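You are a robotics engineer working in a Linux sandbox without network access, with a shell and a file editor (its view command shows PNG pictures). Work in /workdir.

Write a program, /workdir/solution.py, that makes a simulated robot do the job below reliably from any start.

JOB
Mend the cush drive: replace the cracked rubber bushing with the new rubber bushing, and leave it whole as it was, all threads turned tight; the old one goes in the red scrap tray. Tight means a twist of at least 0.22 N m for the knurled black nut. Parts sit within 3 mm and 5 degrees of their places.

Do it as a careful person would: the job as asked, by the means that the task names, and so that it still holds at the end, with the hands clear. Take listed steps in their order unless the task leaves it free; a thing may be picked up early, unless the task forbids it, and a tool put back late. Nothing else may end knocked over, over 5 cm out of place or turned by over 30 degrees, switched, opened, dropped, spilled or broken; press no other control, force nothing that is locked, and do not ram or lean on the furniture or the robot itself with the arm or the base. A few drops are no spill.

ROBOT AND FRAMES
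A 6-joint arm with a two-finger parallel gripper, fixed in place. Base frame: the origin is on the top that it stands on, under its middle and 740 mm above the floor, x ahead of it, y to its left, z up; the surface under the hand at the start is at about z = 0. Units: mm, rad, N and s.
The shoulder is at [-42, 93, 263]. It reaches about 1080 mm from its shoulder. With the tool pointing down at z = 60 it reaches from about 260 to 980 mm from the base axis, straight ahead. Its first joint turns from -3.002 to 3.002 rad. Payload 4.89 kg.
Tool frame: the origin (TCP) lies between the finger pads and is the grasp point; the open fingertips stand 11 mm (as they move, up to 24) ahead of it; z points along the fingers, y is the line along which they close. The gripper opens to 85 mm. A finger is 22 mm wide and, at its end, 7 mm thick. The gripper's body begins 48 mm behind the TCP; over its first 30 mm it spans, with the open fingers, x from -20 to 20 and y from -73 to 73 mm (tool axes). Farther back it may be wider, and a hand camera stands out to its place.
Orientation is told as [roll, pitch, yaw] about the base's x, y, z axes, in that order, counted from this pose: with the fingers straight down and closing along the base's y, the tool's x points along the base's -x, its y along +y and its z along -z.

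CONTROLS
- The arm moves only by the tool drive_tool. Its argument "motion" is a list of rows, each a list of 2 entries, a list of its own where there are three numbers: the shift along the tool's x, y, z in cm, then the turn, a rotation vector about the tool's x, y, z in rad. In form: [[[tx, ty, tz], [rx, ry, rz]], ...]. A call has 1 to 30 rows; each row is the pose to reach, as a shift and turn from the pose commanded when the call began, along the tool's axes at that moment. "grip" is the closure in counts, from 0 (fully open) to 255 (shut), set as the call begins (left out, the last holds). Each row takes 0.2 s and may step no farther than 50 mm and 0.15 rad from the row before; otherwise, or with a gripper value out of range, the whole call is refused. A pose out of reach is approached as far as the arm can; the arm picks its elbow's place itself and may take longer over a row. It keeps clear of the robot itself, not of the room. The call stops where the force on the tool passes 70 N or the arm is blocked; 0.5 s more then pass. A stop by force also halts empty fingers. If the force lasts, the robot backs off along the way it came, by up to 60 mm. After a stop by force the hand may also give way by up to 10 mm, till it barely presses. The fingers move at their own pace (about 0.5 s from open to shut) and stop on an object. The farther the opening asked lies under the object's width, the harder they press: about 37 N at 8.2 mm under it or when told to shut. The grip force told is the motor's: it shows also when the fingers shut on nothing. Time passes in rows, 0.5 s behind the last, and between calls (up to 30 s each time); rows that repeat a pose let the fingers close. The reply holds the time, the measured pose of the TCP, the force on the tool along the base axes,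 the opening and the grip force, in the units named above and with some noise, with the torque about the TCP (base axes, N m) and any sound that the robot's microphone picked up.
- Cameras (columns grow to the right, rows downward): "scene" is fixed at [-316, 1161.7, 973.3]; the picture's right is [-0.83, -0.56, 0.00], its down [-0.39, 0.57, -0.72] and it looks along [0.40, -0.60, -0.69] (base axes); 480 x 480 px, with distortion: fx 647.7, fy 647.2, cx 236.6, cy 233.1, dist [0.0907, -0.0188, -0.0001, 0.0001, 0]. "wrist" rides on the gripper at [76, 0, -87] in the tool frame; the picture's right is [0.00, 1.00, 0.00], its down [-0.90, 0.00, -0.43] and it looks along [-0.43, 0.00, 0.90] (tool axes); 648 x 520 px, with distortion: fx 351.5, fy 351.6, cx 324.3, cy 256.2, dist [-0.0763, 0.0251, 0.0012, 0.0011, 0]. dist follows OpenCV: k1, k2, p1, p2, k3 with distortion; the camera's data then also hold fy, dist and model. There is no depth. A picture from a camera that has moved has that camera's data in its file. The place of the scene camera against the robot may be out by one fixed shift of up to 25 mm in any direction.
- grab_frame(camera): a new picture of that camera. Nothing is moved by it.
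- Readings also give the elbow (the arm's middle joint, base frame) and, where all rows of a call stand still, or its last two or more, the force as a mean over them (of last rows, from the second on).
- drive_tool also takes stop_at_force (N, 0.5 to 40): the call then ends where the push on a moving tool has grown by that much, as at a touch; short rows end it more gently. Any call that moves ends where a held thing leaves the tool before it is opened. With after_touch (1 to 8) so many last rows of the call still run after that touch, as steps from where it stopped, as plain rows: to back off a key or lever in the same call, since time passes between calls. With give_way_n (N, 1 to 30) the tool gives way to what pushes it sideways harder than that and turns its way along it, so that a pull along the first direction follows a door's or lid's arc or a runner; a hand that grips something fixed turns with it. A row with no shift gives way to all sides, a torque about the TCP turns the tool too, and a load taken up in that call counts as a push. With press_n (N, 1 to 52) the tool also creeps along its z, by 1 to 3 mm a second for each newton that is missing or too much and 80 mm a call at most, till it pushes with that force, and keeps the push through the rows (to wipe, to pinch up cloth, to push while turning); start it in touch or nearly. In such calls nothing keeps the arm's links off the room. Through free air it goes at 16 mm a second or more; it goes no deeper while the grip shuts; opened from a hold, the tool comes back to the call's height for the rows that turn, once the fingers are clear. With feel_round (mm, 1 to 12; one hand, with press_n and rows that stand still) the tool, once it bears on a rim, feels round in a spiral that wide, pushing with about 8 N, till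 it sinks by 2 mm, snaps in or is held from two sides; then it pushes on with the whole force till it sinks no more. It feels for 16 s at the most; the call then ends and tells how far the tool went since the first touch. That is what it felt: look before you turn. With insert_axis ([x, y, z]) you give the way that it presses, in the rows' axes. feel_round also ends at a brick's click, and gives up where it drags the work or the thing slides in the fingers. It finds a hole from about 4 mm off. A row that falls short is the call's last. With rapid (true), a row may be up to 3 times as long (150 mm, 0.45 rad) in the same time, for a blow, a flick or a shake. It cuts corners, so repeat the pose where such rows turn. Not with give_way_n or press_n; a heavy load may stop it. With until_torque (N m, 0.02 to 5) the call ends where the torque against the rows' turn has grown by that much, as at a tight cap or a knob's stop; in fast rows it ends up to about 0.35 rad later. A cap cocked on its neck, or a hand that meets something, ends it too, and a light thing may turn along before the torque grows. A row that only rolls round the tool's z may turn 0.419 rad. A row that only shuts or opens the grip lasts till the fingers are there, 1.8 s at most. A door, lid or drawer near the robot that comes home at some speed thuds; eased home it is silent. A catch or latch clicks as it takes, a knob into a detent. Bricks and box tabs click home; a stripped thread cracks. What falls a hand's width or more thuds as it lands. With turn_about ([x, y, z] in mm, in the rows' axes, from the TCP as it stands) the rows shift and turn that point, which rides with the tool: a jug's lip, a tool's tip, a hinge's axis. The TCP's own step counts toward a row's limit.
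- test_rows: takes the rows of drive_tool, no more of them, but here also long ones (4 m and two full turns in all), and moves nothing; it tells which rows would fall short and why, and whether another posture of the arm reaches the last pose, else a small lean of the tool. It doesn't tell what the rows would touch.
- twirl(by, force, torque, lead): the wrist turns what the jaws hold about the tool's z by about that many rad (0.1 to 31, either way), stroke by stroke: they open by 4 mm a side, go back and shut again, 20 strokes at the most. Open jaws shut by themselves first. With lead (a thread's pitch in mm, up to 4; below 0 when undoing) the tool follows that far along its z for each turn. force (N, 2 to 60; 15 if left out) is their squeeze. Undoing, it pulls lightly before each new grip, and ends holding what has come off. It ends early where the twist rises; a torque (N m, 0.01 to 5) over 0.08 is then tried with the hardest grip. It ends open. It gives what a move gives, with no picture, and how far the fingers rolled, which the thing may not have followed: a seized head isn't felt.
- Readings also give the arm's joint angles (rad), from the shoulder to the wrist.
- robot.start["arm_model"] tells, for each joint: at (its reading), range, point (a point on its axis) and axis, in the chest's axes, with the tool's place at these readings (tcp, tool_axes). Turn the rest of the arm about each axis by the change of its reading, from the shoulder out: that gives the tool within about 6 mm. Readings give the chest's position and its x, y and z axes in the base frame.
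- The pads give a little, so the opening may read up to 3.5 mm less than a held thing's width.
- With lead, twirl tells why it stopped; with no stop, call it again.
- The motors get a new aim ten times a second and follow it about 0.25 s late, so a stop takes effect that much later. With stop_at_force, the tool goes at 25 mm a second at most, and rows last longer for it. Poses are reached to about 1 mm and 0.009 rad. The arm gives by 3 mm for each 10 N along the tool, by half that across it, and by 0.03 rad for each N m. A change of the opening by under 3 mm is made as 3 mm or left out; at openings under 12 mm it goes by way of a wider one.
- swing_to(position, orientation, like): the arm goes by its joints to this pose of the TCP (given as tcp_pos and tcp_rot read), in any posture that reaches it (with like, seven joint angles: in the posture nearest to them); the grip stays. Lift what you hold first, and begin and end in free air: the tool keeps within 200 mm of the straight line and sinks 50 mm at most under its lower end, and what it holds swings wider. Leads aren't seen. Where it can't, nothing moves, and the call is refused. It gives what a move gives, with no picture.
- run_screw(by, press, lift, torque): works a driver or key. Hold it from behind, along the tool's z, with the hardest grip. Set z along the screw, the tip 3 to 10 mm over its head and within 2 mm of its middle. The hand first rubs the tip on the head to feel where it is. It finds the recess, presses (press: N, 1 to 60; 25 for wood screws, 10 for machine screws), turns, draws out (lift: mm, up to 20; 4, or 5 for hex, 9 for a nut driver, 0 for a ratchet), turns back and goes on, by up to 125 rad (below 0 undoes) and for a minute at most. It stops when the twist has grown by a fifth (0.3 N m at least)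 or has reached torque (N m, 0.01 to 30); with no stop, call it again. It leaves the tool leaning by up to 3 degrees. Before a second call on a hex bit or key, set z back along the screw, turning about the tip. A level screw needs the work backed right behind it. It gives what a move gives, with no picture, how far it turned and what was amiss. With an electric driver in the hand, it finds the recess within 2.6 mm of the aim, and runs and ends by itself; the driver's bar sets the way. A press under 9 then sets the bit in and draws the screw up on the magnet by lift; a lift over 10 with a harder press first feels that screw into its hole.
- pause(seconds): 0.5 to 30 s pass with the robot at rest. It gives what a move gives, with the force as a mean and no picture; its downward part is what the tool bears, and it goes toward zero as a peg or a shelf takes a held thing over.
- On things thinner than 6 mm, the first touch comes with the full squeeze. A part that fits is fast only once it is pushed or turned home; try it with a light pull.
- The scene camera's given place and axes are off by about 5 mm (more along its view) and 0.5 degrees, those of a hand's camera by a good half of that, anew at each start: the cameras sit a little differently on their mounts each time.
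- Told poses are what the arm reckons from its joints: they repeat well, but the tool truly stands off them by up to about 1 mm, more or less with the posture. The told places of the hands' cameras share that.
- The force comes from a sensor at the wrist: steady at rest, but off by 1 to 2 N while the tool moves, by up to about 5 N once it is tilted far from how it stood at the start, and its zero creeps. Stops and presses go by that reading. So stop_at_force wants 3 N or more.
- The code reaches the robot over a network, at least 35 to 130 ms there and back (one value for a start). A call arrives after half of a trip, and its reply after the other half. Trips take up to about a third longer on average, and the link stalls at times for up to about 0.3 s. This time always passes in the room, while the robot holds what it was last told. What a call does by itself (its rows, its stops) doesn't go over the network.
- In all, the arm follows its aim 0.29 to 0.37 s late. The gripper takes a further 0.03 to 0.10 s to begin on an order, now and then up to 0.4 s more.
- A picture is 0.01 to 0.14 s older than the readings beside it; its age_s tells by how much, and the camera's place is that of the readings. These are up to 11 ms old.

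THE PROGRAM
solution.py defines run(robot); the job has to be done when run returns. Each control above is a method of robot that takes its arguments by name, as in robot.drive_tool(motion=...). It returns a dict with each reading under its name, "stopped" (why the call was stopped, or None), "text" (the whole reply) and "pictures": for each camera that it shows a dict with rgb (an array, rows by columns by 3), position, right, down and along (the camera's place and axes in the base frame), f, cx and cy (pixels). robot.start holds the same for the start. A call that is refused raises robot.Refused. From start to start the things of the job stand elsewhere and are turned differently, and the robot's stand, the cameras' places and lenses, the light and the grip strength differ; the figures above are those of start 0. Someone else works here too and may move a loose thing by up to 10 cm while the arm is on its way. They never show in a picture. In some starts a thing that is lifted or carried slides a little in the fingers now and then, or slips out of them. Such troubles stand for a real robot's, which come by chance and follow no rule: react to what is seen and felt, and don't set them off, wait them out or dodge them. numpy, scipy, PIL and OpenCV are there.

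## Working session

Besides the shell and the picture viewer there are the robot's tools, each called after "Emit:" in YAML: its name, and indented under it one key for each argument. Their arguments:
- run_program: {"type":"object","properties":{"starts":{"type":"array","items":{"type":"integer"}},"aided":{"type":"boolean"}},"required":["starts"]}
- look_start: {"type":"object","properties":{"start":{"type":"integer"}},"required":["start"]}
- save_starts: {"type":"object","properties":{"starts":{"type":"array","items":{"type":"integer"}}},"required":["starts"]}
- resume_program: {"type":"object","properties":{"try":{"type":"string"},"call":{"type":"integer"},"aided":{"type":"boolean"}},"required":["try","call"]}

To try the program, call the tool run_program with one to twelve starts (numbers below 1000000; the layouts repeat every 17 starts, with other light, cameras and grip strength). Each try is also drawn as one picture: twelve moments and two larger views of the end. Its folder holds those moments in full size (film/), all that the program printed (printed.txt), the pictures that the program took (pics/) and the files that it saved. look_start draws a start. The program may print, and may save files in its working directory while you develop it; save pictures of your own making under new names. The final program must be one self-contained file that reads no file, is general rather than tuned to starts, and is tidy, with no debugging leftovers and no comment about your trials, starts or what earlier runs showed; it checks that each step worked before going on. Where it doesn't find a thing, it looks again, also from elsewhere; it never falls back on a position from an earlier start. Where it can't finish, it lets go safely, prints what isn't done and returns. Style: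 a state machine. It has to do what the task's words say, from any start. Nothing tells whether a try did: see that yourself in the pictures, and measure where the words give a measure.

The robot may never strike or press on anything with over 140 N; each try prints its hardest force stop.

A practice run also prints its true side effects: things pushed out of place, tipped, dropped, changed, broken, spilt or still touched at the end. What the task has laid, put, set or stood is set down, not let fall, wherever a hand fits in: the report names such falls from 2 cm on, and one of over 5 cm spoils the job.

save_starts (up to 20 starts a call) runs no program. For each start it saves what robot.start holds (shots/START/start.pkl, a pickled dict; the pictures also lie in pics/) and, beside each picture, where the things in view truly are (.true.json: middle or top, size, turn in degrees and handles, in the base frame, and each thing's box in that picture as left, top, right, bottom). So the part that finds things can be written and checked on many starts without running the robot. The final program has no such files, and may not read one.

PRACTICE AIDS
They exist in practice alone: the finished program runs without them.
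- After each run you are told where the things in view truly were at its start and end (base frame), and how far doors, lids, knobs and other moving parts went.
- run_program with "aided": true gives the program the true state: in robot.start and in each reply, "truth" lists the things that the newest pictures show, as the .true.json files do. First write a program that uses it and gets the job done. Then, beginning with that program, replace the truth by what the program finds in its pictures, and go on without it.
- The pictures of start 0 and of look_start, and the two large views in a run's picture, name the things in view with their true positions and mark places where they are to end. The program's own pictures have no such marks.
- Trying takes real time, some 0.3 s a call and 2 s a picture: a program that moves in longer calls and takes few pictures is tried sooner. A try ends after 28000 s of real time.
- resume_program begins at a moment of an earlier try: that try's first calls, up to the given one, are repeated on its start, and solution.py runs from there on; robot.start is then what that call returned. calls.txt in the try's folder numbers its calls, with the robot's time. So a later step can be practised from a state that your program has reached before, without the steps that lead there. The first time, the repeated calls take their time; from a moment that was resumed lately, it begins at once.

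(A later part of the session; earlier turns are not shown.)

```bash
cd /workdir && grep -v "^  [0-9]* t\|PIC" runs/023_start8/trace.txt | cut -c1-170 | head -120; echo ------; grep -v "^  [0-9]* t\|PIC" runs/023_start10/trace.txt | cut -c1-170 | head -150
```

```text
== FIND_DRIVE nut (after call 0)
== TRUE_CAMERA nut (after call 2)
== SURVEY nut (after call 17)
dbg lying 0.52
dbg make_out 0.52 -0.67 0.75 None
dbg lying 0.5
dbg make_out 0.46 -0.63 -0.03 None
dbg make_out 1.0 -0.58 -1.12 Sighting(xy=array([ 255.8, -360.7]), stance=<Stance.UPRIGHT: 1>, yaw=0.0)
dbg lying 0.4
dbg make_out 0.35 -1.15 0.51 None
dbg lying 0.58
dbg make_out 0.4 -0.81 -0.21 None
dbg lying 0.59
dbg make_out 0.58 0.01 -1.15 None
dbg lying 0.4
dbg make_out 0.44 -0.29 0.3 None
dbg lying 0.62
dbg make_out 0.35 -0.84 -0.41 Sighting(xy=array([ 422.6, -268.5]), stance=<Stance.LYING: 2>, yaw=np.float64(0.8726646259971648))
dbg lying 0.56
dbg make_out 0.44 -0.87 -0.54 None
dbg lying 0.55
dbg make_out 0.58 -0.67 -0.18 None
dbg make_out 1.0 -0.49 -1.09 Sighting(xy=array([ 256.3, -360.7]), stance=<Stance.UPRIGHT: 1>, yaw=0.0)
dbg lying 0.45
dbg make_out 0.42 -0.06 0.14 None
dbg lying 0.47
dbg make_out 0.46 -0.74 0.02 None
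dbg lying 0.66
dbg make_out 0.4 -0.71 -0.39 Sighting(xy=array([ 331.6, -356.5]), stance=<Stance.LYING: 2>, yaw=np.float64(2.2689280275926285))
dbg lying 0.66
dbg make_out 0.38 -0.71 0.3 Sighting(xy=array([ 510.6, -356.5]), stance=<Stance.LYING: 2>, yaw=np.float64(0.8726646259971648))
dbg make_out 1.0 -0.54 -1.01 Sighting(xy=array([ 256.4, -360.5]), stance=<Stance.UPRIGHT: 1>, yaw=0.0)
dbg lying 0.27
dbg make_out 0.19 -0.49 0.17 None
dbg lying 0.41
dbg make_out 0.46 -0.82 -0.73 None
dbg make_out 0.73 -0.46 -0.65 Sighting(xy=array([  36.3, -441.5]), stance=<Stance.UPRIGHT: 1>, yaw=0.0)
dbg lying 0.56
dbg make_out 0.42 -0.75 -0.1 None
dbg lying 0.52
dbg make_out 0.58 -0.68 -0.13 None
dbg make_out 1.0 -0.57 -1.08 Sighting(xy=array([ 256.3, -360.5]), stance=<Stance.UPRIGHT: 1>, yaw=0.0)
axle [420.59, -357.47] yaw 45.07 cam [-1.3 -0.  -1.5] [0.9 0.1 0.5] tray [ 281.1 -198.5] new [ 255.8 -360.7]
-- nut HOME UPRIGHT [ 420.6 -357.5] foot 117.0 yaw 45 goal BENCH tries 0 (after call 17)
== UNSCREW nut (after call 17)
-- nut HAND UPRIGHT [ 420.6 -357.5] foot 126.4 yaw 45 goal BENCH tries 0 (after call 46)
== PARK nut (after call 46)
== REVIEW nut (after call 51)
dbg seat 0.15 [ 0.   0.  -2.5]
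dbg stray 0.96 [ 528.6 -243.5   12. ]
dbg make_out 0.85 -0.61 -1.24 Sighting(xy=array([ 528.1, -245.4]), stance=<Stance.UPRIGHT: 1>, yaw=0.0)
-- nut BENCH UPRIGHT [ 528.1 -245.4] foot 0.0 yaw 0 goal BENCH tries 1 (after call 70)
-- collar HOME UPRIGHT [ 420.6 -357.5] foot 99.0 yaw 45 goal BENCH tries 0 (after call 70)
== TAKE_OUT collar (after call 70)
TAKE_OUT (collar): the part slipped out of the fingers
== RECOVER collar (after call 77)
== REVIEW collar (after call 80)
dbg seat 0.55 [0. 0. 2.]
-- collar HOME UPRIGHT [ 420.6 -357.5] foot 101.0 yaw 45 goal BENCH tries 2 (after call 95)
== TAKE_OUT collar (after call 95)
-- collar HAND UPRIGHT [ 420.6 -357.5] foot 101.0 yaw 45 goal BENCH tries 2 (after call 101)
== PARK collar (after call 101)
== REVIEW collar (after call 106)
dbg seat 0.13 [ 2. -2. -3.]
dbg stray 0.89 [ 456.6 -180.5   18. ]
dbg make_out 0.92 -0.62 0.3 Sighting(xy=array([ 457., -181.]), stance=<Stance.UPRIGHT: 1>, yaw=0.0)
-- collar BENCH UPRIGHT [ 457. -181.] foot 0.0 yaw 0 goal BENCH tries 3 (after call 125)
-- sprocket carrier HOME UPRIGHT [ 420.6 -357.5] foot 57.0 yaw 45 goal BENCH tries 0 (after call 125)
== TAKE_OUT sprocket carrier (after call 125)
-- sprocket carrier HAND UPRIGHT [ 420.6 -357.5] foot 57.0 yaw 45 goal BENCH tries 0 (after call 132)
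== PARK sprocket carrier (after call 132)
PARK (sprocket carrier): the part slipped out of the fingers
== RECOVER sprocket carrier (after call 134)
== REVIEW sprocket carrier (after call 137)
dbg seat 0.08 [ 2.  1. 15.]
-- sprocket carrier LOST UPRIGHT [ 420.6 -357.5] foot 57.0 yaw 45 goal BENCH tries 2 (after call 152)
== SEARCH sprocket carrier (after call 152)
-- sprocket carrier BENCH UPRIGHT [ 556.4 -442.9] foot 0.0 yaw 41 goal BENCH tries 2 (after call 154)
-- cracked bushing HOME UPRIGHT None foot 0.0 yaw 0 goal TRAY tries 0 (after call 154)
== FIND_CRACKED cracked bushing (after call 154)
dbg warmth [-0.27, -0.63, -0.63, -0.64]
-- cracked bushing HOME UPRIGHT [ 420.5 -315. ] foot 45.0 yaw 0 goal TRAY tries 0 (after call 154)
== TAKE_OUT cracked bushing (after call 154)
-- cracked bushing HAND UPRIGHT [ 420.5 -315. ] foot 45.0 yaw 0 goal TRAY tries 0 (after call 162)
== SCRAP cracked bushing (after call 162)
SCRAP (cracked bushing): the part slipped out of the fingers
== RECOVER cracked bushing (after call 163)
== REVIEW cracked bushing (after call 166)
dbg seat 0.13 [ 1. -2. -3.]
dbg stray 0.35 None
-- cracked bushing LOST UPRIGHT [ 420.5 -315. ] foot 45.0 yaw 0 goal TRAY tries 2 (after call 182)
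== SEARCH cracked bushing (after call 182)
dbg lying 0.47
dbg make_out 0.42 -0.81 -0.57 None
dbg lying 0.46
dbg make_out 0.38 -0.76 0.31 None
dbg lying 0.47
dbg make_out 0.33 -0.88 -0.35 None
dbg lying 0.39
dbg make_out 0.5 -1.42 0.41 None
dbg lying 0.4
dbg make_out 0.35 -1.15 0.61 None
dbg lying 0.47
dbg make_out 0.42 -0.71 0.19 None
dbg lying 0.47
dbg make_out 0.33 -0.9 -0.81 None
dbg lying 0.39
dbg make_out 0.46 -0.25 0.32 None
dbg lying 0.47
dbg make_out 0.33 -0.84 -0.36 None
dbg lying 0.47
dbg make_out 0.35 -0.8 -0.28 None
dbg lying 0.47
dbg make_out 0.46 -0.71 0.29 None
dbg lying 0.47
dbg make_out 0.4 -0.71 -0.23 None
dbg lying 0.45
dbg make_out 0.5 -0.08 0.2 None
dbg lying 0.27
dbg make_out 0.19 -0.49 0.21 None
------
== FIND_DRIVE nut (after call 0)
== TRUE_CAMERA nut (after call 2)
== SURVEY nut (after call 17)
dbg lying 0.56
dbg make_out 0.35 -0.78 -0.84 None
dbg lying 0.41
dbg make_out 0.35 -0.84 -0.2 None
dbg lying 0.39
dbg make_out 0.46 -1.43 -0.39 None
dbg lying 0.6
dbg make_out 0.48 -0.77 -0.34 None
dbg lying 0.64
dbg make_out 0.27 -0.8 -0.4 Sighting(xy=array([538. ,   9.6]), stance=<Stance.LYING: 2>, yaw=np.float64(1.5707963267948966))
dbg lying 0.44
dbg make_out 0.56 -0.52 0.35 None
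dbg lying 0.6
dbg make_out 0.44 -0.73 -0.31 Sighting(xy=array([ 664. , -119.4]), stance=<Stance.LYING: 2>, yaw=np.float64(0.0))
dbg lying 0.49
dbg make_out 0.46 -0.74 -0.34 None
dbg lying 0.25
dbg make_out 0.19 -0.49 0.15 None
dbg lying 0.5
dbg make_out 0.54 -0.75 -0.18 None
dbg lying 0.67
dbg make_out 0.4 -0.68 -0.36 Sighting(xy=array([ 536. , -116.4]), stance=<Stance.LYING: 2>, yaw=np.float64(0.0))
dbg lying 0.65
dbg make_out 0.4 -0.71 0.41 Sighting(xy=array([662. ,   9.6]), stance=<Stance.LYING: 2>, yaw=np.float64(1.5707963267948966))
dbg lying 0.64
dbg make_out 0.4 -0.78 -0.32 Sighting(xy=array([ 659. , -121.4]), stance=<Stance.LYING: 2>, yaw=np.float64(0.0))
dbg lying 0.56
dbg make_out 0.48 -0.71 -0.13 None
dbg make_out 1.0 -0.49 -0.67 Sighting(xy=array([ 893.8, -121. ]), stance=<Stance.UPRIGHT: 1>, yaw=0.0)
axle [599.95, -54.38] yaw 0.03 cam [-0.9  2.4  4.8] [-2.4  2.6  2.3] tray [388.5 -40.9] new [ 664.  -119.4]
-- nut HOME UPRIGHT [600.  -54.4] foot 117.0 yaw 0 goal BENCH tries 0 (after call 17)
== UNSCREW nut (after call 17)
-- nut HAND UPRIGHT [600.  -54.4] foot 126.4 yaw 0 goal BENCH tries 0 (after call 46)
== PARK nut (after call 46)
== REVIEW nut (after call 52)
dbg seat 0.14 [ 0.  0. -1.]
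dbg stray 0.98 [564.  101.6  12. ]
dbg make_out 0.85 -0.63 -0.88 Sighting(xy=array([565.1, 102.3]), stance=<Stance.UPRIGHT: 1>, yaw=0.0)
-- nut BENCH UPRIGHT [565.1 102.3] foot 0.0 yaw 0 goal BENCH tries 1 (after call 71)
-- collar HOME UPRIGHT [600.  -54.4] foot 99.0 yaw 0 goal BENCH tries 0 (after call 71)
== TAKE_OUT collar (after call 71)
-- collar HAND UPRIGHT [600.  -54.4] foot 99.0 yaw 0 goal BENCH tries 0 (after call 78)
== PARK collar (after call 78)
== REVIEW collar (after call 84)
dbg seat 0.12 [ 2. -2. -3.]
dbg stray 0.89 [660.   98.6  18. ]
dbg make_out 0.97 -0.64 0.09 Sighting(xy=array([659.7,  98. ]), stance=<Stance.UPRIGHT: 1>, yaw=0.0)
-- collar BENCH UPRIGHT [659.7  98. ] foot 0.0 yaw 0 goal BENCH tries 1 (after call 103)
-- sprocket carrier HOME UPRIGHT [600.  -54.4] foot 57.0 yaw 0 goal BENCH tries 0 (after call 103)
== TAKE_OUT sprocket carrier (after call 103)
-- sprocket carrier HAND UPRIGHT [600.  -54.4] foot 57.0 yaw 0 goal BENCH tries 0 (after call 110)
== PARK sprocket carrier (after call 110)
== REVIEW sprocket carrier (after call 115)
dbg seat 0.13 [ 0. -2. 40.]
-- sprocket carrier LOST UPRIGHT [795.8 -10.3] foot 57.0 yaw 15 goal BENCH tries 1 (after call 131)
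== SEARCH sprocket carrier (after call 131)
-- sprocket carrier BENCH UPRIGHT [795.8 -10.1] foot 0.0 yaw 15 goal BENCH tries 1 (after call 133)
-- cracked bushing HOME UPRIGHT None foot 0.0 yaw 0 goal TRAY tries 0 (after call 133)
== FIND_CRACKED cracked bushing (after call 133)
dbg warmth [-0.62, -0.25, -0.59, -0.6]
-- cracked bushing HOME UPRIGHT [569.9 -24.4] foot 45.0 yaw 0 goal TRAY tries 0 (after call 133)
== TAKE_OUT cracked bushing (after call 133)
-- cracked bushing HAND UPRIGHT [569.9 -24.4] foot 45.0 yaw 0 goal TRAY tries 0 (after call 141)
== SCRAP cracked bushing (after call 141)
== REVIEW cracked bushing (after call 146)
dbg seat 0.19 [-1.   0.  19.5]
dbg stray 0.88 [384.  -39.4  18. ]
-- cracked bushing TRAY LYING [384.  -39.4] foot 4.0 yaw 0 goal TRAY tries 1 (after call 163)
-- new bushing BENCH UPRIGHT [ 664.  -119.4] foot 0.0 yaw 0 goal HOME tries 0 (after call 163)
dbg lying 0.5
dbg make_out 0.25 -0.95 -0.38 None
== RECOVER new bushing (after call 167)
== REVIEW new bushing (after call 170)
dbg seat 0.18 [-1.   0.  19.5]
dbg stray 0.35 None
-- new bushing LOST UPRIGHT [ 664.  -119.4] foot 0.0 yaw 0 goal HOME tries 2 (after call 185)
== SEARCH new bushing (after call 185)
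dbg lying 0.5
dbg make_out 0.38 -0.83 -0.3 None
dbg lying 0.5
dbg make_out 0.42 -0.76 -0.47 None
dbg lying 0.49
dbg make_out 0.42 -0.78 0.07 None
dbg lying 0.44
dbg make_out 0.56 -0.6 -0.04 None
dbg lying 0.5
dbg make_out 0.44 -0.68 -0.58 None
dbg lying 0.5
dbg make_out 0.31 -0.72 -0.09 None
dbg lying 0.45
dbg make_out 0.56 -0.64 -0.03 None
dbg lying 0.5
dbg make_out 0.35 -0.87 -0.26 None
dbg lying 0.5
dbg make_out 0.27 -0.83 -0.4 None
dbg lying 0.41
dbg make_out 0.5 -0.53 0.41 None
dbg lying 0.52
dbg make_out 0.33 -0.22 -0.91 None
dbg lying 0.5
dbg make_out 0.46 -0.73 -0.24 None
dbg lying 0.49
dbg make_out 0.44 -0.74 0.19 None
dbg lying 0.47
dbg make_out 0.48 -0.72 -0.07 None
dbg lying 0.25
dbg make_out 0.21 -0.49 0.22 None
dbg lying 0.49
dbg make_out 0.42 -0.71 0.48 None
dbg lying 0.49
dbg make_out 0.4 -0.76 -0.12 None
dbg lying 0.43
dbg make_out 0.44 -0.85 0.49 None
dbg lying 0.49
dbg make_out 0.42 -0.71 0.11 None
dbg lying 0.45
dbg make_out 0.33 -0.7 0.25 None
dbg lying 0.49
dbg make_out 0.42 -0.75 -0.39 None
dbg lying 0.47
dbg make_out 0.42 -0.74 0.16 None
dbg lying 0.49
dbg make_out 0.42 -0.51 0.31 None
dbg make_out 1.0 -0.49 -0.62 Sighting(xy=array([ 893.8, -121.2]), stance=<Stance.UPRIGHT: 1>, yaw=0.0)
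dbg make_out 1.0 -0.59 -0.71 Sighting(xy=array([ 892.7, -120.3]), stance=<Stance.UPRIGHT: 1>, yaw=0.0)
-- new bushing BENCH UPRIGHT [ 892.7 -120.3] foot 0.0 yaw 0 goal HOME tries 2 (after call 188)
dbg make_out 1.0 -0.59 -0.73 Sighting(xy=array([ 892.8, -120.7]), stance=<Stance.UPRIGHT: 1>, yaw=0.0)
dbg hover 1.0 [0.5 0.2]
-- new bushing HAND UPRIGHT [ 892.8 -120.7] foot 0.0 yaw 0 goal HOME tries 2 (after call 195)
== FIT new bushing (after call 195)
== REVIEW new bushing (after call 204)
dbg seat 0.99 [0. 0. 0.]
-- new bushing HOME UPRIGHT [569.9 -24.4] foot 45.0 yaw -41 goal HOME tries 3 (after call 221)
-- sprocket carrier BENCH UPRIGHT [795.8 -10.1] foot 0.0 yaw 15 goal HOME tries 1 (after call 221)
dbg hover 1.0 [ 0.2 -0. ]
-- sprocket carrier HAND UPRIGHT [795.9  -9.9] foot 0.0 yaw 15 goal HOME tries 1 (after call 228)
== FIT sprocket carrier (after call 228)
dbg line up 1 -0.011
== REVIEW sprocket carrier (after call 235)
dbg seat 0.82 [0.  0.  0.5]
-- sprocket carrier HOME UPRIGHT [600.  -54.4] foot 57.5 yaw 0 goal HOME tries 2 (after call 252)
-- collar BENCH UPRIGHT [659.7  98. ] foot 0.0 yaw 0 goal HOME tries 1 (after call 252)
dbg make_out 0.99 -0.63 0.12 Sighting(xy=array([659.6,  97.9]), stance=<Stance.UPRIGHT: 1>, yaw=0.0)
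dbg hover 0.83 [0.1 0.5]
-- collar HAND UPRIGHT [659.6  97.9] foot 0.0 yaw 0 goal HOME tries 1 (after call 260)
== FIT collar (after call 260)
== REVIEW collar (after call 266)
```

```bash
cd /workdir && cat /tmp/v2.py; echo ----; cat /tmp/v3.py; echo ----; cat /tmp/t6.py; ls /tmp/*.py; nproc; free -g
```

```text
import sys; sys.path.insert(0,'/workdir')
from tv import *
def rounds(L):
    """lookout rounds: lists of six log entries"""
    E=[l for l in L.values() if l['state'] in('REVIEW','TRUE_CAMERA') and l['tcp'][2]>205 and l['width']>80 and distance(l['tcp'][:2],l['axle'])<12]
    return [E[i:i+6] for i in range(0,len(E)-5,6)]
if __name__=='__main__':
    ims=[]
    R=rounds(runlog('023_start8')); R2=rounds(runlog('023_start10'))
    for r,z in ((R[0],120),(R[2],110),(R[3],110),(R2[8],110)):
        for l in r: ims.append(crop(l,[*l['axle'],z],60 if l['tcp'][2]<300 else 40,220))
    for l in R[5]: ims.append(crop(l,[425,-318,74],60 if l['tcp'][2]<300 else 40,220))
    for l in R2[4]: ims.append(crop(l,[389,-42,20],60 if l['tcp'][2]<300 else 40,220))
    sheet(ims,6)
----
import sys; sys.path.insert(0,'/workdir'); sys.path.insert(0,'/tmp')
from tv import *
from v2 import rounds
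ims=[]
for r,k in (('023_start8',0),('023_start8',5),('023_start10',0),('023_start10',4)):
    R=rounds(runlog(r)); V=[getview(l,R[1][0]['err']) for l in R[k]]; ax=np.array(R[1][0]['axle'])
    b=Bench(ax,V)
    im=np.zeros(b.bare.shape+(3,),np.uint8); im[b.bare]=(60,110,160); im[b.red]=(0,0,200); im[b.from_large<8]+=np.uint8([120,0,0])
    ims.append(cv2.resize(im,None,fx=2,fy=2,interpolation=0))
    mos=sum(np.stack([v.sample(v.rgb[...,c],at_height(b.places,0))[0] for c in (2,1,0)],-1)*v.sample(v.red,at_height(b.places,0))[1][...,None] for v in V[3:])/np.maximum(sum(v.sample(v.red,at_height(b.places,0))[1] for v in V[3:]),1)[...,None]
    ims.append(cv2.resize(mos.astype(np.uint8),None,fx=2,fy=2,interpolation=0))
sheet(ims,4)
----
import sys; sys.path.insert(0,'/workdir')
from tv import *
def om(view, shape, xy, yaw, mode):
    step=.5; n=60
    middle = at_height(xy, shape.radius)
    axes = Rotation.from_euler('yz', [-QUARTER, yaw]).as_matrix()
    boss_radius, boss_height = shape.boss or (shape.radius, 0)
    outline = np.zeros((2*n+1, 2*n+1), np.uint8)
    for radius, ends in (boss_radius, (0, boss_height)), (shape.radius, (boss_height, shape.height)):
        rims = np.concatenate([radius * OUTWARD + [0, 0, z - shape.height / 2] for z in ends]) @ axes.T
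        rays = middle + rims - view.position
        level = rims[:, :2] - rays[:, :2] * rims[:, 2:] / rays[:, 2:]
        cv2.fillConvexPoly(outline, cv2.convexHull(((level[:, ::-1]/step + n) * 16).astype(np.int32)), 1, shift=4)
    K=cv2.getStructuringElement(cv2.MORPH_ELLIPSE,(9,9))
    border = cv2.dilate(outline, K) - outline; inner=outline-cv2.erode(outline,K)
    places = grid(xy, n*step+12, step)
    m = np.maximum(view.plain, ramp(view.tone[2],-.25,-.8)) if mode else view.plain
    plain = view.sample(m, at_height(places, middle[2]))[0].astype(np.float32)
    match = cv2.matchTemplate(plain, (inner / inner.sum() - border / border.sum()).astype(np.float32), cv2.TM_CCORR)
    return match.max(), places[n:-n, n:-n][np.unravel_index(match.argmax(), match.shape)]
ims=[]
for r in ('022','023_start10'):
    for n,l in runlog(r).items():
        t=l['T'].get('knurled black nut')
        if t and t['tilt']==90 and l['tcp'][2]<260 and distance(l['tcp'][:2],t['centre'][:2])<40 and l['width']>40:
            v=getview(l); c=np.array(t['centre'],float); im=crop(l,c,45 if l['tcp'][2]<200 else 25,270); out=[]
            for mode,col in ((0,(0,0,255)),(1,(0,255,0))):
                Y=np.linspace(0,TURN,72,endpoint=False); M=[om(v,NUT,c[:2],y,mode) for y in Y]; s=np.array([m[0] for m in M]); k=s.argmax()
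                opp=np.roll(s,36-k)[:0:-1]; opp=max(s[(k+36+d)%72] for d in range(-4,5))
                d=v.project(c+[*heading(Y[k]),0])-v.project(c); d/=distance(d,0)
                cv2.line(im,(135,135),tuple((135+d*(100-20*mode)).astype(int).tolist()),col,2-mode); out.append('%.2f/%.2f %d %.1f'%(s[k],opp,np.degrees(Y[k]),distance(M[k][1],c[:2])))
            print(r,n,out); ims.append(im)
sheet(ims,5)
/tmp/a.py
/tmp/b.py
/tmp/cal.py
/tmp/col.py
/tmp/geo.py
/tmp/p1.py
/tmp/p2.py
/tmp/t1.py
/tmp/t2.py
/tmp/t3.py
/tmp/t4.py
/tmp/t5.py
/tmp/t6.py
/tmp/v1.py
/tmp/v2.py
/tmp/v3.py
2
               total        used        free      shared  buff/cache   available
Mem:               3           0           3           0           0           3
Swap:              0           0           0
```

```bash
cd /workdir && grep -v "^  [0-9]* t\|PIC" runs/023_start10/trace.txt | cut -c1-170 | sed -n '150,260p' | grep -v "dbg lying\|None$"; python3 an.py 023 | cut -c1-190
```

```text
== REVIEW collar (after call 266)
dbg seat 0.58 [0. 0. 0.]
-- collar HOME UPRIGHT [600.  -54.4] foot 99.0 yaw 0 goal HOME tries 2 (after call 282)
-- nut BENCH UPRIGHT [565.1 102.3] foot 0.0 yaw 0 goal HOME tries 1 (after call 282)
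dbg make_out 0.92 -0.62 -0.89 Sighting(xy=array([564.8, 102.3]), stance=<Stance.UPRIGHT: 1>, yaw=0.0)
dbg hover 0.78 [0.5 0.1]
-- nut HAND UPRIGHT [564.8 102.3] foot 0.0 yaw 0 goal HOME tries 1 (after call 289)
== FIT nut (after call 289)
FIT (nut): the part slipped out of the fingers
== RECOVER nut (after call 290)
== REVIEW nut (after call 293)
dbg seat 0.15 [ 0.  0. -1.]
dbg stray 0.97 [678.  191.6  12. ]
dbg make_out 0.68 -0.64 -1.07 Sighting(xy=array([678.7, 193.1]), stance=<Stance.INVERTED: 3>, yaw=0.0)
-- nut BENCH INVERTED [678.7 193.1] foot 0.0 yaw 0 goal HOME tries 3 (after call 310)
dbg make_out 0.52 -0.03 -1.63 Sighting(xy=array([680.7, 187.1]), stance=<Stance.LYING: 2>, yaw=np.float64(5.410520681182422))
== RECOVER nut (after call 313)
== REVIEW nut (after call 316)
dbg seat 0.16 [ 0.  0. -2.]
dbg stray 0.97 [678.  191.6  12. ]
dbg make_out 0.48 -0.0 -1.5 Sighting(xy=array([680. , 186.6]), stance=<Stance.LYING: 2>, yaw=np.float64(5.235987755982989))
-- nut ASTRAY LYING [678.  191.6] foot 0.0 yaw 0 goal HOME tries 5 (after call 333)
== FISH_OUT nut (after call 333)
-- nut HAND LYING [678.  191.6] foot 0.0 yaw 0 goal BENCH tries 5 (after call 338)
== PARK nut (after call 338)
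== REVIEW nut (after call 343)
dbg seat 0.14 [ 0.  0. -1.]
dbg stray 0.98 [756.  -24.4  12. ]
dbg make_out 0.61 -0.68 -0.76 Sighting(xy=array([756.5, -24.8]), stance=<Stance.INVERTED: 3>, yaw=0.0)
-- nut BENCH INVERTED [756.5 -24.8] foot 0.0 yaw 0 goal BENCH tries 6 (after call 362)
-- nut BENCH INVERTED [756.5 -24.8] foot 0.0 yaw 0 goal HOME tries 6 (after call 362)
dbg make_out 0.55 -0.01 -1.71 Sighting(xy=array([754.5, -30.8]), stance=<Stance.LYING: 2>, yaw=np.float64(4.363323129985823))
== RECOVER nut (after call 365)
== REVIEW nut (after call 368)
dbg seat 0.14 [ 0.  0. -1.]
-- nut LOST INVERTED [756.5 -24.8] foot 0.0 yaw 0 goal HOME tries 8 (after call 384)
== SEARCH nut (after call 384)
dbg make_out 0.72 -0.68 -0.61 Sighting(xy=array([757.5, -24.6]), stance=<Stance.INVERTED: 3>, yaw=0.0)
dbg make_out 0.61 -0.68 -0.76 Sighting(xy=array([756.5, -25. ]), stance=<Stance.INVERTED: 3>, yaw=0.0)
-- nut BENCH INVERTED [756.5 -25. ] foot 0.0 yaw 0 goal HOME tries 8 (after call 386)
dbg make_out 0.58 -0.0 -1.69 Sighting(xy=array([754.5, -31. ]), stance=<Stance.LYING: 2>, yaw=np.float64(4.537856055185257))
== RECOVER nut (after call 389)
== REVIEW nut (after call 392)
dbg seat 0.14 [ 0.  0. -1.]
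-- nut LOST INVERTED [756.5 -25. ] foot 0.0 yaw 0 goal HOME tries 10 (after call 408)
== SEARCH nut (after call 408)
dbg make_out 0.71 -0.68 -0.6 Sighting(xy=array([757.4, -24.6]), stance=<Stance.INVERTED: 3>, yaw=0.0)
dbg make_out 0.62 -0.68 -0.78 Sighting(xy=array([756.6, -24.8]), stance=<Stance.INVERTED: 3>, yaw=0.0)
-- nut BENCH INVERTED [756.6 -24.8] foot 0.0 yaw 0 goal HOME tries 10 (after call 410)
dbg make_out 0.59 -0.0 -1.66 Sighting(xy=array([754.6, -30.8]), stance=<Stance.LYING: 2>, yaw=np.float64(4.537856055185257))
== RECOVER nut (after call 413)
== REVIEW nut (after call 416)
dbg seat 0.16 [ 0.  0. -1.]
-- nut LOST INVERTED [756.6 -24.8] foot 0.0 yaw 0 goal HOME tries 12 (after call 432)
== SEARCH nut (after call 432)
dbg make_out 0.69 -0.68 -0.59 Sighting(xy=array([757.2, -24.5]), stance=<Stance.INVERTED: 3>, yaw=0.0)
dbg make_out 0.64 -0.68 -0.78 Sighting(xy=array([756.5, -25.2]), stance=<Stance.INVERTED: 3>, yaw=0.0)
-- nut BENCH INVERTED [756.5 -25.2] foot 0.0 yaw 0 goal HOME tries 12 (after call 434)
dbg make_out 0.61 -0.68 -0.79 Sighting(xy=array([756.7, -24.9]), stance=<Stance.INVERTED: 3>, yaw=0.0)
== TIP_OVER nut (after call 437)
== REVIEW nut (after call 455)
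dbg seat 0.15 [ 0.   0.  -1.5]
dbg stray 0.88 [564.  101.6  12. ]
dbg make_out 0.14 -0.69 -1.07 Sighting(xy=array([563. ,  99.6]), stance=<Stance.LYING: 2>, yaw=np.float64(2.0943951023931953))
-- nut BENCH LYING [563.   99.6] foot 0.0 yaw 120 goal HOME tries 13 (after call 472)
dbg make_out 0.14 -0.68 -1.01 Sighting(xy=array([564. , 100.6]), stance=<Stance.LYING: 2>, yaw=np.float64(2.0943951023931953))
== TIP_OVER nut (after call 475)
== REVIEW nut (after call 494)
dbg seat 0.15 [ 0.   0.  -1.5]
-- nut LOST LYING [765.7 -21.3] foot 0.0 yaw -26 goal HOME tries 14 (after call 510)
== SEARCH nut (after call 510)
dbg make_out 0.74 -0.68 -0.6 Sighting(xy=array([757.3, -26.7]), stance=<Stance.INVERTED: 3>, yaw=0.0)
dbg make_out 0.64 -0.67 -0.74 Sighting(xy=array([756.5, -26.9]), stance=<Stance.INVERTED: 3>, yaw=0.0)
-- nut BENCH INVERTED [756.5 -26.9] foot 0.0 yaw 0 goal HOME tries 14 (after call 512)
dbg make_out 0.62 -0.68 -0.8 Sighting(xy=array([756.4, -26.9]), stance=<Stance.INVERTED: 3>, yaw=0.0)
== TIP_OVER nut (after call 515)
== REVIEW nut (after call 533)
dbg seat 0.15 [ 0.  0. -1.]
dbg stray 0.88 [567.  104.6  12. ]
dbg make_out 0.15 -0.68 -0.99 Sighting(xy=array([566. , 102.6]), stance=<Stance.LYING: 2>, yaw=np.float64(2.0943951023931953))
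-- nut BENCH LYING [566.  102.6] foot 0.0 yaw 120 goal HOME tries 15 (after call 550)
dbg make_out 0.15 -0.68 -1.0 Sighting(xy=array([566. , 102.6]), stance=<Stance.LYING: 2>, yaw=np.float64(2.0943951023931953))
== TIP_OVER nut (after call 553)
== REVIEW nut (after call 572)
dbg seat 0.14 [ 0.   0.  -1.5]
runs/023_start10
  slide 81 PARK collar [0.4, 0.0, 0.1, 3.0, -1.0] w25.6 z70.4
  slide 230 FIT sprocket carrier [0.3, 0.1, 2.7, -0.4, 0.0] w44.0 z184.4
  slide 446 TIP_OVER nut [0.3, 0.1, -0.7, -0.1, -24.0] w33.9 z92.1
  slide 449 TIP_OVER nut [-0.2, -0.8, -0.0, 0.9, -64.0] w33.9 z107.8
  slide 484 TIP_OVER nut [-0.2, -0.0, 0.7, -3.1, 19.0] w33.9 z97.2
  slide 488 TIP_OVER nut [-0.6, 0.0, 0.6, -2.8, 43.0] w33.9 z111.1
  slide 489 TIP_OVER nut [0.3, -0.8, -0.3, 1.0, 3.0] w33.9 z24.7
  slide 524 TIP_OVER nut [0.1, -0.1, 0.1, -2.1, -24.0] w33.9 z91.6
  slide 527 TIP_OVER nut [0.2, -0.5, 0.3, -55.8, -64.0] w33.9 z107.8
  slide 562 TIP_OVER nut [0.4, -0.1, 0.4, 48.0, 20.0] w34.4 z96.7
  slide 566 TIP_OVER nut [0.1, -1.1, 0.2, 30.1, 43.0] w34.4 z112.2
  slide 567 TIP_OVER nut [0.1, 0.7, -0.2, 1.0, 3.0] w34.4 z25.0
runs/023_start8
  moved 183..184 SEARCH cracked bushing: leaflet [[139.0, -546.0, 133.0], 148.0, 0] -> [[120.0, -583.0, 133.0], 148.0, 0]
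  moved 196..207 FISH_OUT cracked bushing: leaflet [[120.0, -584.0, 133.0], 148.0, 0] -> [[100.0, -629.0, 133.0], 135.0, 0]
  moved 347..348 RECOVER cracked bushing: leaflet [[101.0, -629.0, 133.0], 135.0, 0] -> [[98.0, -631.0, 135.0], 135.0, 1]
  moved 348..349 RECOVER cracked bushing: leaflet [[98.0, -631.0, 135.0], 135.0, 1] -> [[101.0, -629.0, 133.0], 135.0, 0]
```

```bash
cd /workdir && awk '/after call 437/,/after call 455/' runs/023_start10/trace.txt | cut -c1-190; awk '/== TIP_OVER nut \(after call 475/,/after call 494/' runs/023_start10/trace.txt | cut -c1-190
```

```text
== TIP_OVER nut (after call 437)
  438 t634.2 2r {'grip': 107} p[756.9,-25.2,99.6] r[0.0,0.0,1.244] q-1.5 F[0.7,0.49,-0.63] T0.01 w49.9  
  439 t635.6 3r  p[756.5,-25.0,184.0] r[0.0,0.0,1.244] q-1.5 F[0.4,0.5,-1.8] T-0.01 w49.9  
  440 t637.0 3r  p[756.4,-25.0,183.9] r[0.0,0.0,2.36] q-2.6 F[1.1,0.4,-0.5] T-0.03 w49.9  
  441 t638.5 4r  p[756.8,-25.2,150.0] r[0.0,0.0,2.358] q-2.6 F[1.0,0.7,-0.6] T-0.02 w49.9  
  442 t640.3 5r  p[761.2,-29.4,117.0] r[0.0,-0.415,2.361] q-2.7 F[0.6,0.0,-1.3] T0.03 w49.9  
  443 t644.6 2r {'stop_at_force': 6} p[761.3,-29.4,26.6] r[0.0,-0.415,2.361] q-2.7 F[0.3,0.6,-1.6] T0.04 w49.9  
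  444 t646.7 2r {'grip': 255} p[761.3,-29.5,26.6] r[0.0,-0.415,2.361] q-2.7 F[0.22,0.34,-1.75] T0.03 w33.9  
  445 t648.6 1r {'stop_at_force': 15} p[761.1,-29.5,56.8] r[0.002,-0.415,2.361] q-2.7 F[0.2,0.2,-3.5] T0.0 w33.9  
  446 t650.4 5r  p[760.9,-29.1,92.1] r[0.004,0.004,2.363] q-2.6 F[0.3,0.0,-1.4] T-0.03 w33.9  
  447 t652.1 4r  p[760.8,-29.6,189.8] r[0.004,0.002,2.363] q-2.6 F[0.5,0.3,-2.7] T0.0 w33.9  
  448 t654.9 10r  p[567.8,101.8,100.2] r[0.005,-0.003,1.909] q-2.0 F[0.2,0.8,-1.6] T0.01 w33.9  
  449 t657.8 10r  p[562.0,119.5,107.8] r[0.002,1.119,1.91] q-1.4 F[0.3,-0.1,-1.9] T-0.04 w33.9  
  450 t663.0 17r {'stop_at_force': 5} p[561.7,119.1,24.5] r[0.003,1.119,1.91] q-1.4 F[0.7,0.5,-0.5] T-0.06 w33.9 TOUCH 
  451 t664.4 2r {'grip': 105} p[561.7,119.1,24.5] r[0.003,1.117,1.91] q-1.4 F[0.61,0.32,-1.25] T-0.08 w49.9  
  452 t665.5 2r  p[561.7,118.2,69.5] r[-0.003,1.117,1.908] q-1.4 F[0.8,-0.5,-2.0] T-0.11 w49.9  
  453 t666.9 2r {'grip': 81} p[561.6,118.3,69.4] r[-0.003,1.117,1.906] q-1.4 F[0.47,-0.41,-2.04] T-0.09 w57.9  
  454 t668.0 2r  p[561.2,118.1,108.9] r[-0.002,1.117,1.908] q-1.4 F[0.9,0.7,-2.1] T-0.17 w57.9  
  455 t670.8 10r  p[560.8,118.4,184.1] r[-0.002,0.003,1.902] q-1.9 F[-0.2,0.9,-1.9] T0.0 w57.9  
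== REVIEW nut (after call 455)
== TIP_OVER nut (after call 475)
  476 t696.7 2r {'grip': 107} p[563.3,99.7,99.1] r[0.002,-0.002,0.988] q-1.1 F[0.53,-0.31,-1.04] T0.02 w48.0  
  477 t698.0 3r  p[562.2,99.2,183.8] r[0.002,0.002,0.988] q-1.1 F[-0.1,0.4,-1.1] T0.01 w48.0  
  478 t699.8 5r  p[563.1,99.5,183.8] r[-0.002,0.002,-1.045] q1.0 F[0.3,-0.2,-1.8] T0.0 w48.0  
  479 t701.4 4r  p[564.1,100.7,149.8] r[-0.002,0.002,-1.045] q1.0 F[0.6,0.2,-1.5] T0.0 w48.0  
  480 t702.9 4r  p[561.4,105.3,122.1] r[-0.002,-0.349,-1.044] q1.1 F[0.3,0.2,0.1] T-0.01 w48.0  
  481 t707.3 2r {'stop_at_force': 6} p[560.8,105.1,32.2] r[-0.002,-0.349,-1.044] q1.1 F[-0.3,1.2,-0.8] T-0.04 w48.0  
  482 t708.6 2r {'grip': 255} p[560.7,105.1,32.2] r[-0.002,-0.349,-1.044] q1.1 F[0.11,0.79,-0.46] T-0.03 w33.9  
  483 t710.6 1r {'stop_at_force': 15} p[560.9,105.0,62.4] r[-0.004,-0.349,-1.044] q1.1 F[0.8,0.2,-1.5] T-0.06 w33.9  
  484 t712.2 4r  p[560.6,105.4,97.2] r[-0.003,-0.004,-1.042] q1.0 F[0.5,1.0,-1.8] T-0.02 w33.9  
  485 t713.6 3r  p[560.4,105.1,190.1] r[-0.003,-0.004,-1.042] q1.0 F[0.2,0.3,-2.2] T-0.02 w33.9  
  486 t715.1 4r  p[560.4,105.2,189.9] r[-0.004,0.004,0.532] q-0.6 F[0.6,-0.6,-2.5] T-0.01 w33.9  
  487 t717.7 9r  p[756.2,-26.8,100.3] r[-0.001,0.0,0.534] q-0.8 F[0.6,0.1,-2.2] T0.01 w33.9  
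  488 t720.0 8r  p[766.1,-21.0,111.1] r[-0.002,0.791,0.531] q-0.5 F[1.4,0.6,-3.1] T-0.02 w33.9  
  489 t725.6 17r {'stop_at_force': 5} p[765.7,-21.3,24.7] r[-0.002,0.791,0.531] q-0.5 F[0.5,0.9,-3.1] T0.04 w33.9 TOUCH 
  490 t727.0 2r {'grip': 105} p[765.8,-21.3,24.9] r[-0.002,0.791,0.531] q-0.5 F[0.71,0.5,-2.64] T-0.03 w49.6  
  491 t728.1 2r  p[765.8,-21.3,70.1] r[-0.002,0.789,0.531] q-0.5 F[0.0,0.5,-2.6] T0.02 w49.9  
  492 t729.5 2r {'grip': 81} p[765.8,-21.3,70.1] r[-0.002,0.789,0.531] q-0.5 F[0.07,0.15,-2.89] T-0.04 w57.6  
  493 t730.7 2r  p[765.6,-21.4,110.6] r[-0.002,0.789,0.531] q-0.5 F[-0.1,0.2,-3.0] T0.0 w57.9  
  494 t733.0 8r  p[765.6,-21.5,184.8] r[-0.001,-0.002,0.529] q-0.8 F[0.2,0.7,-1.2] T-0.02 w57.9  
== REVIEW nut (after call 494)
```

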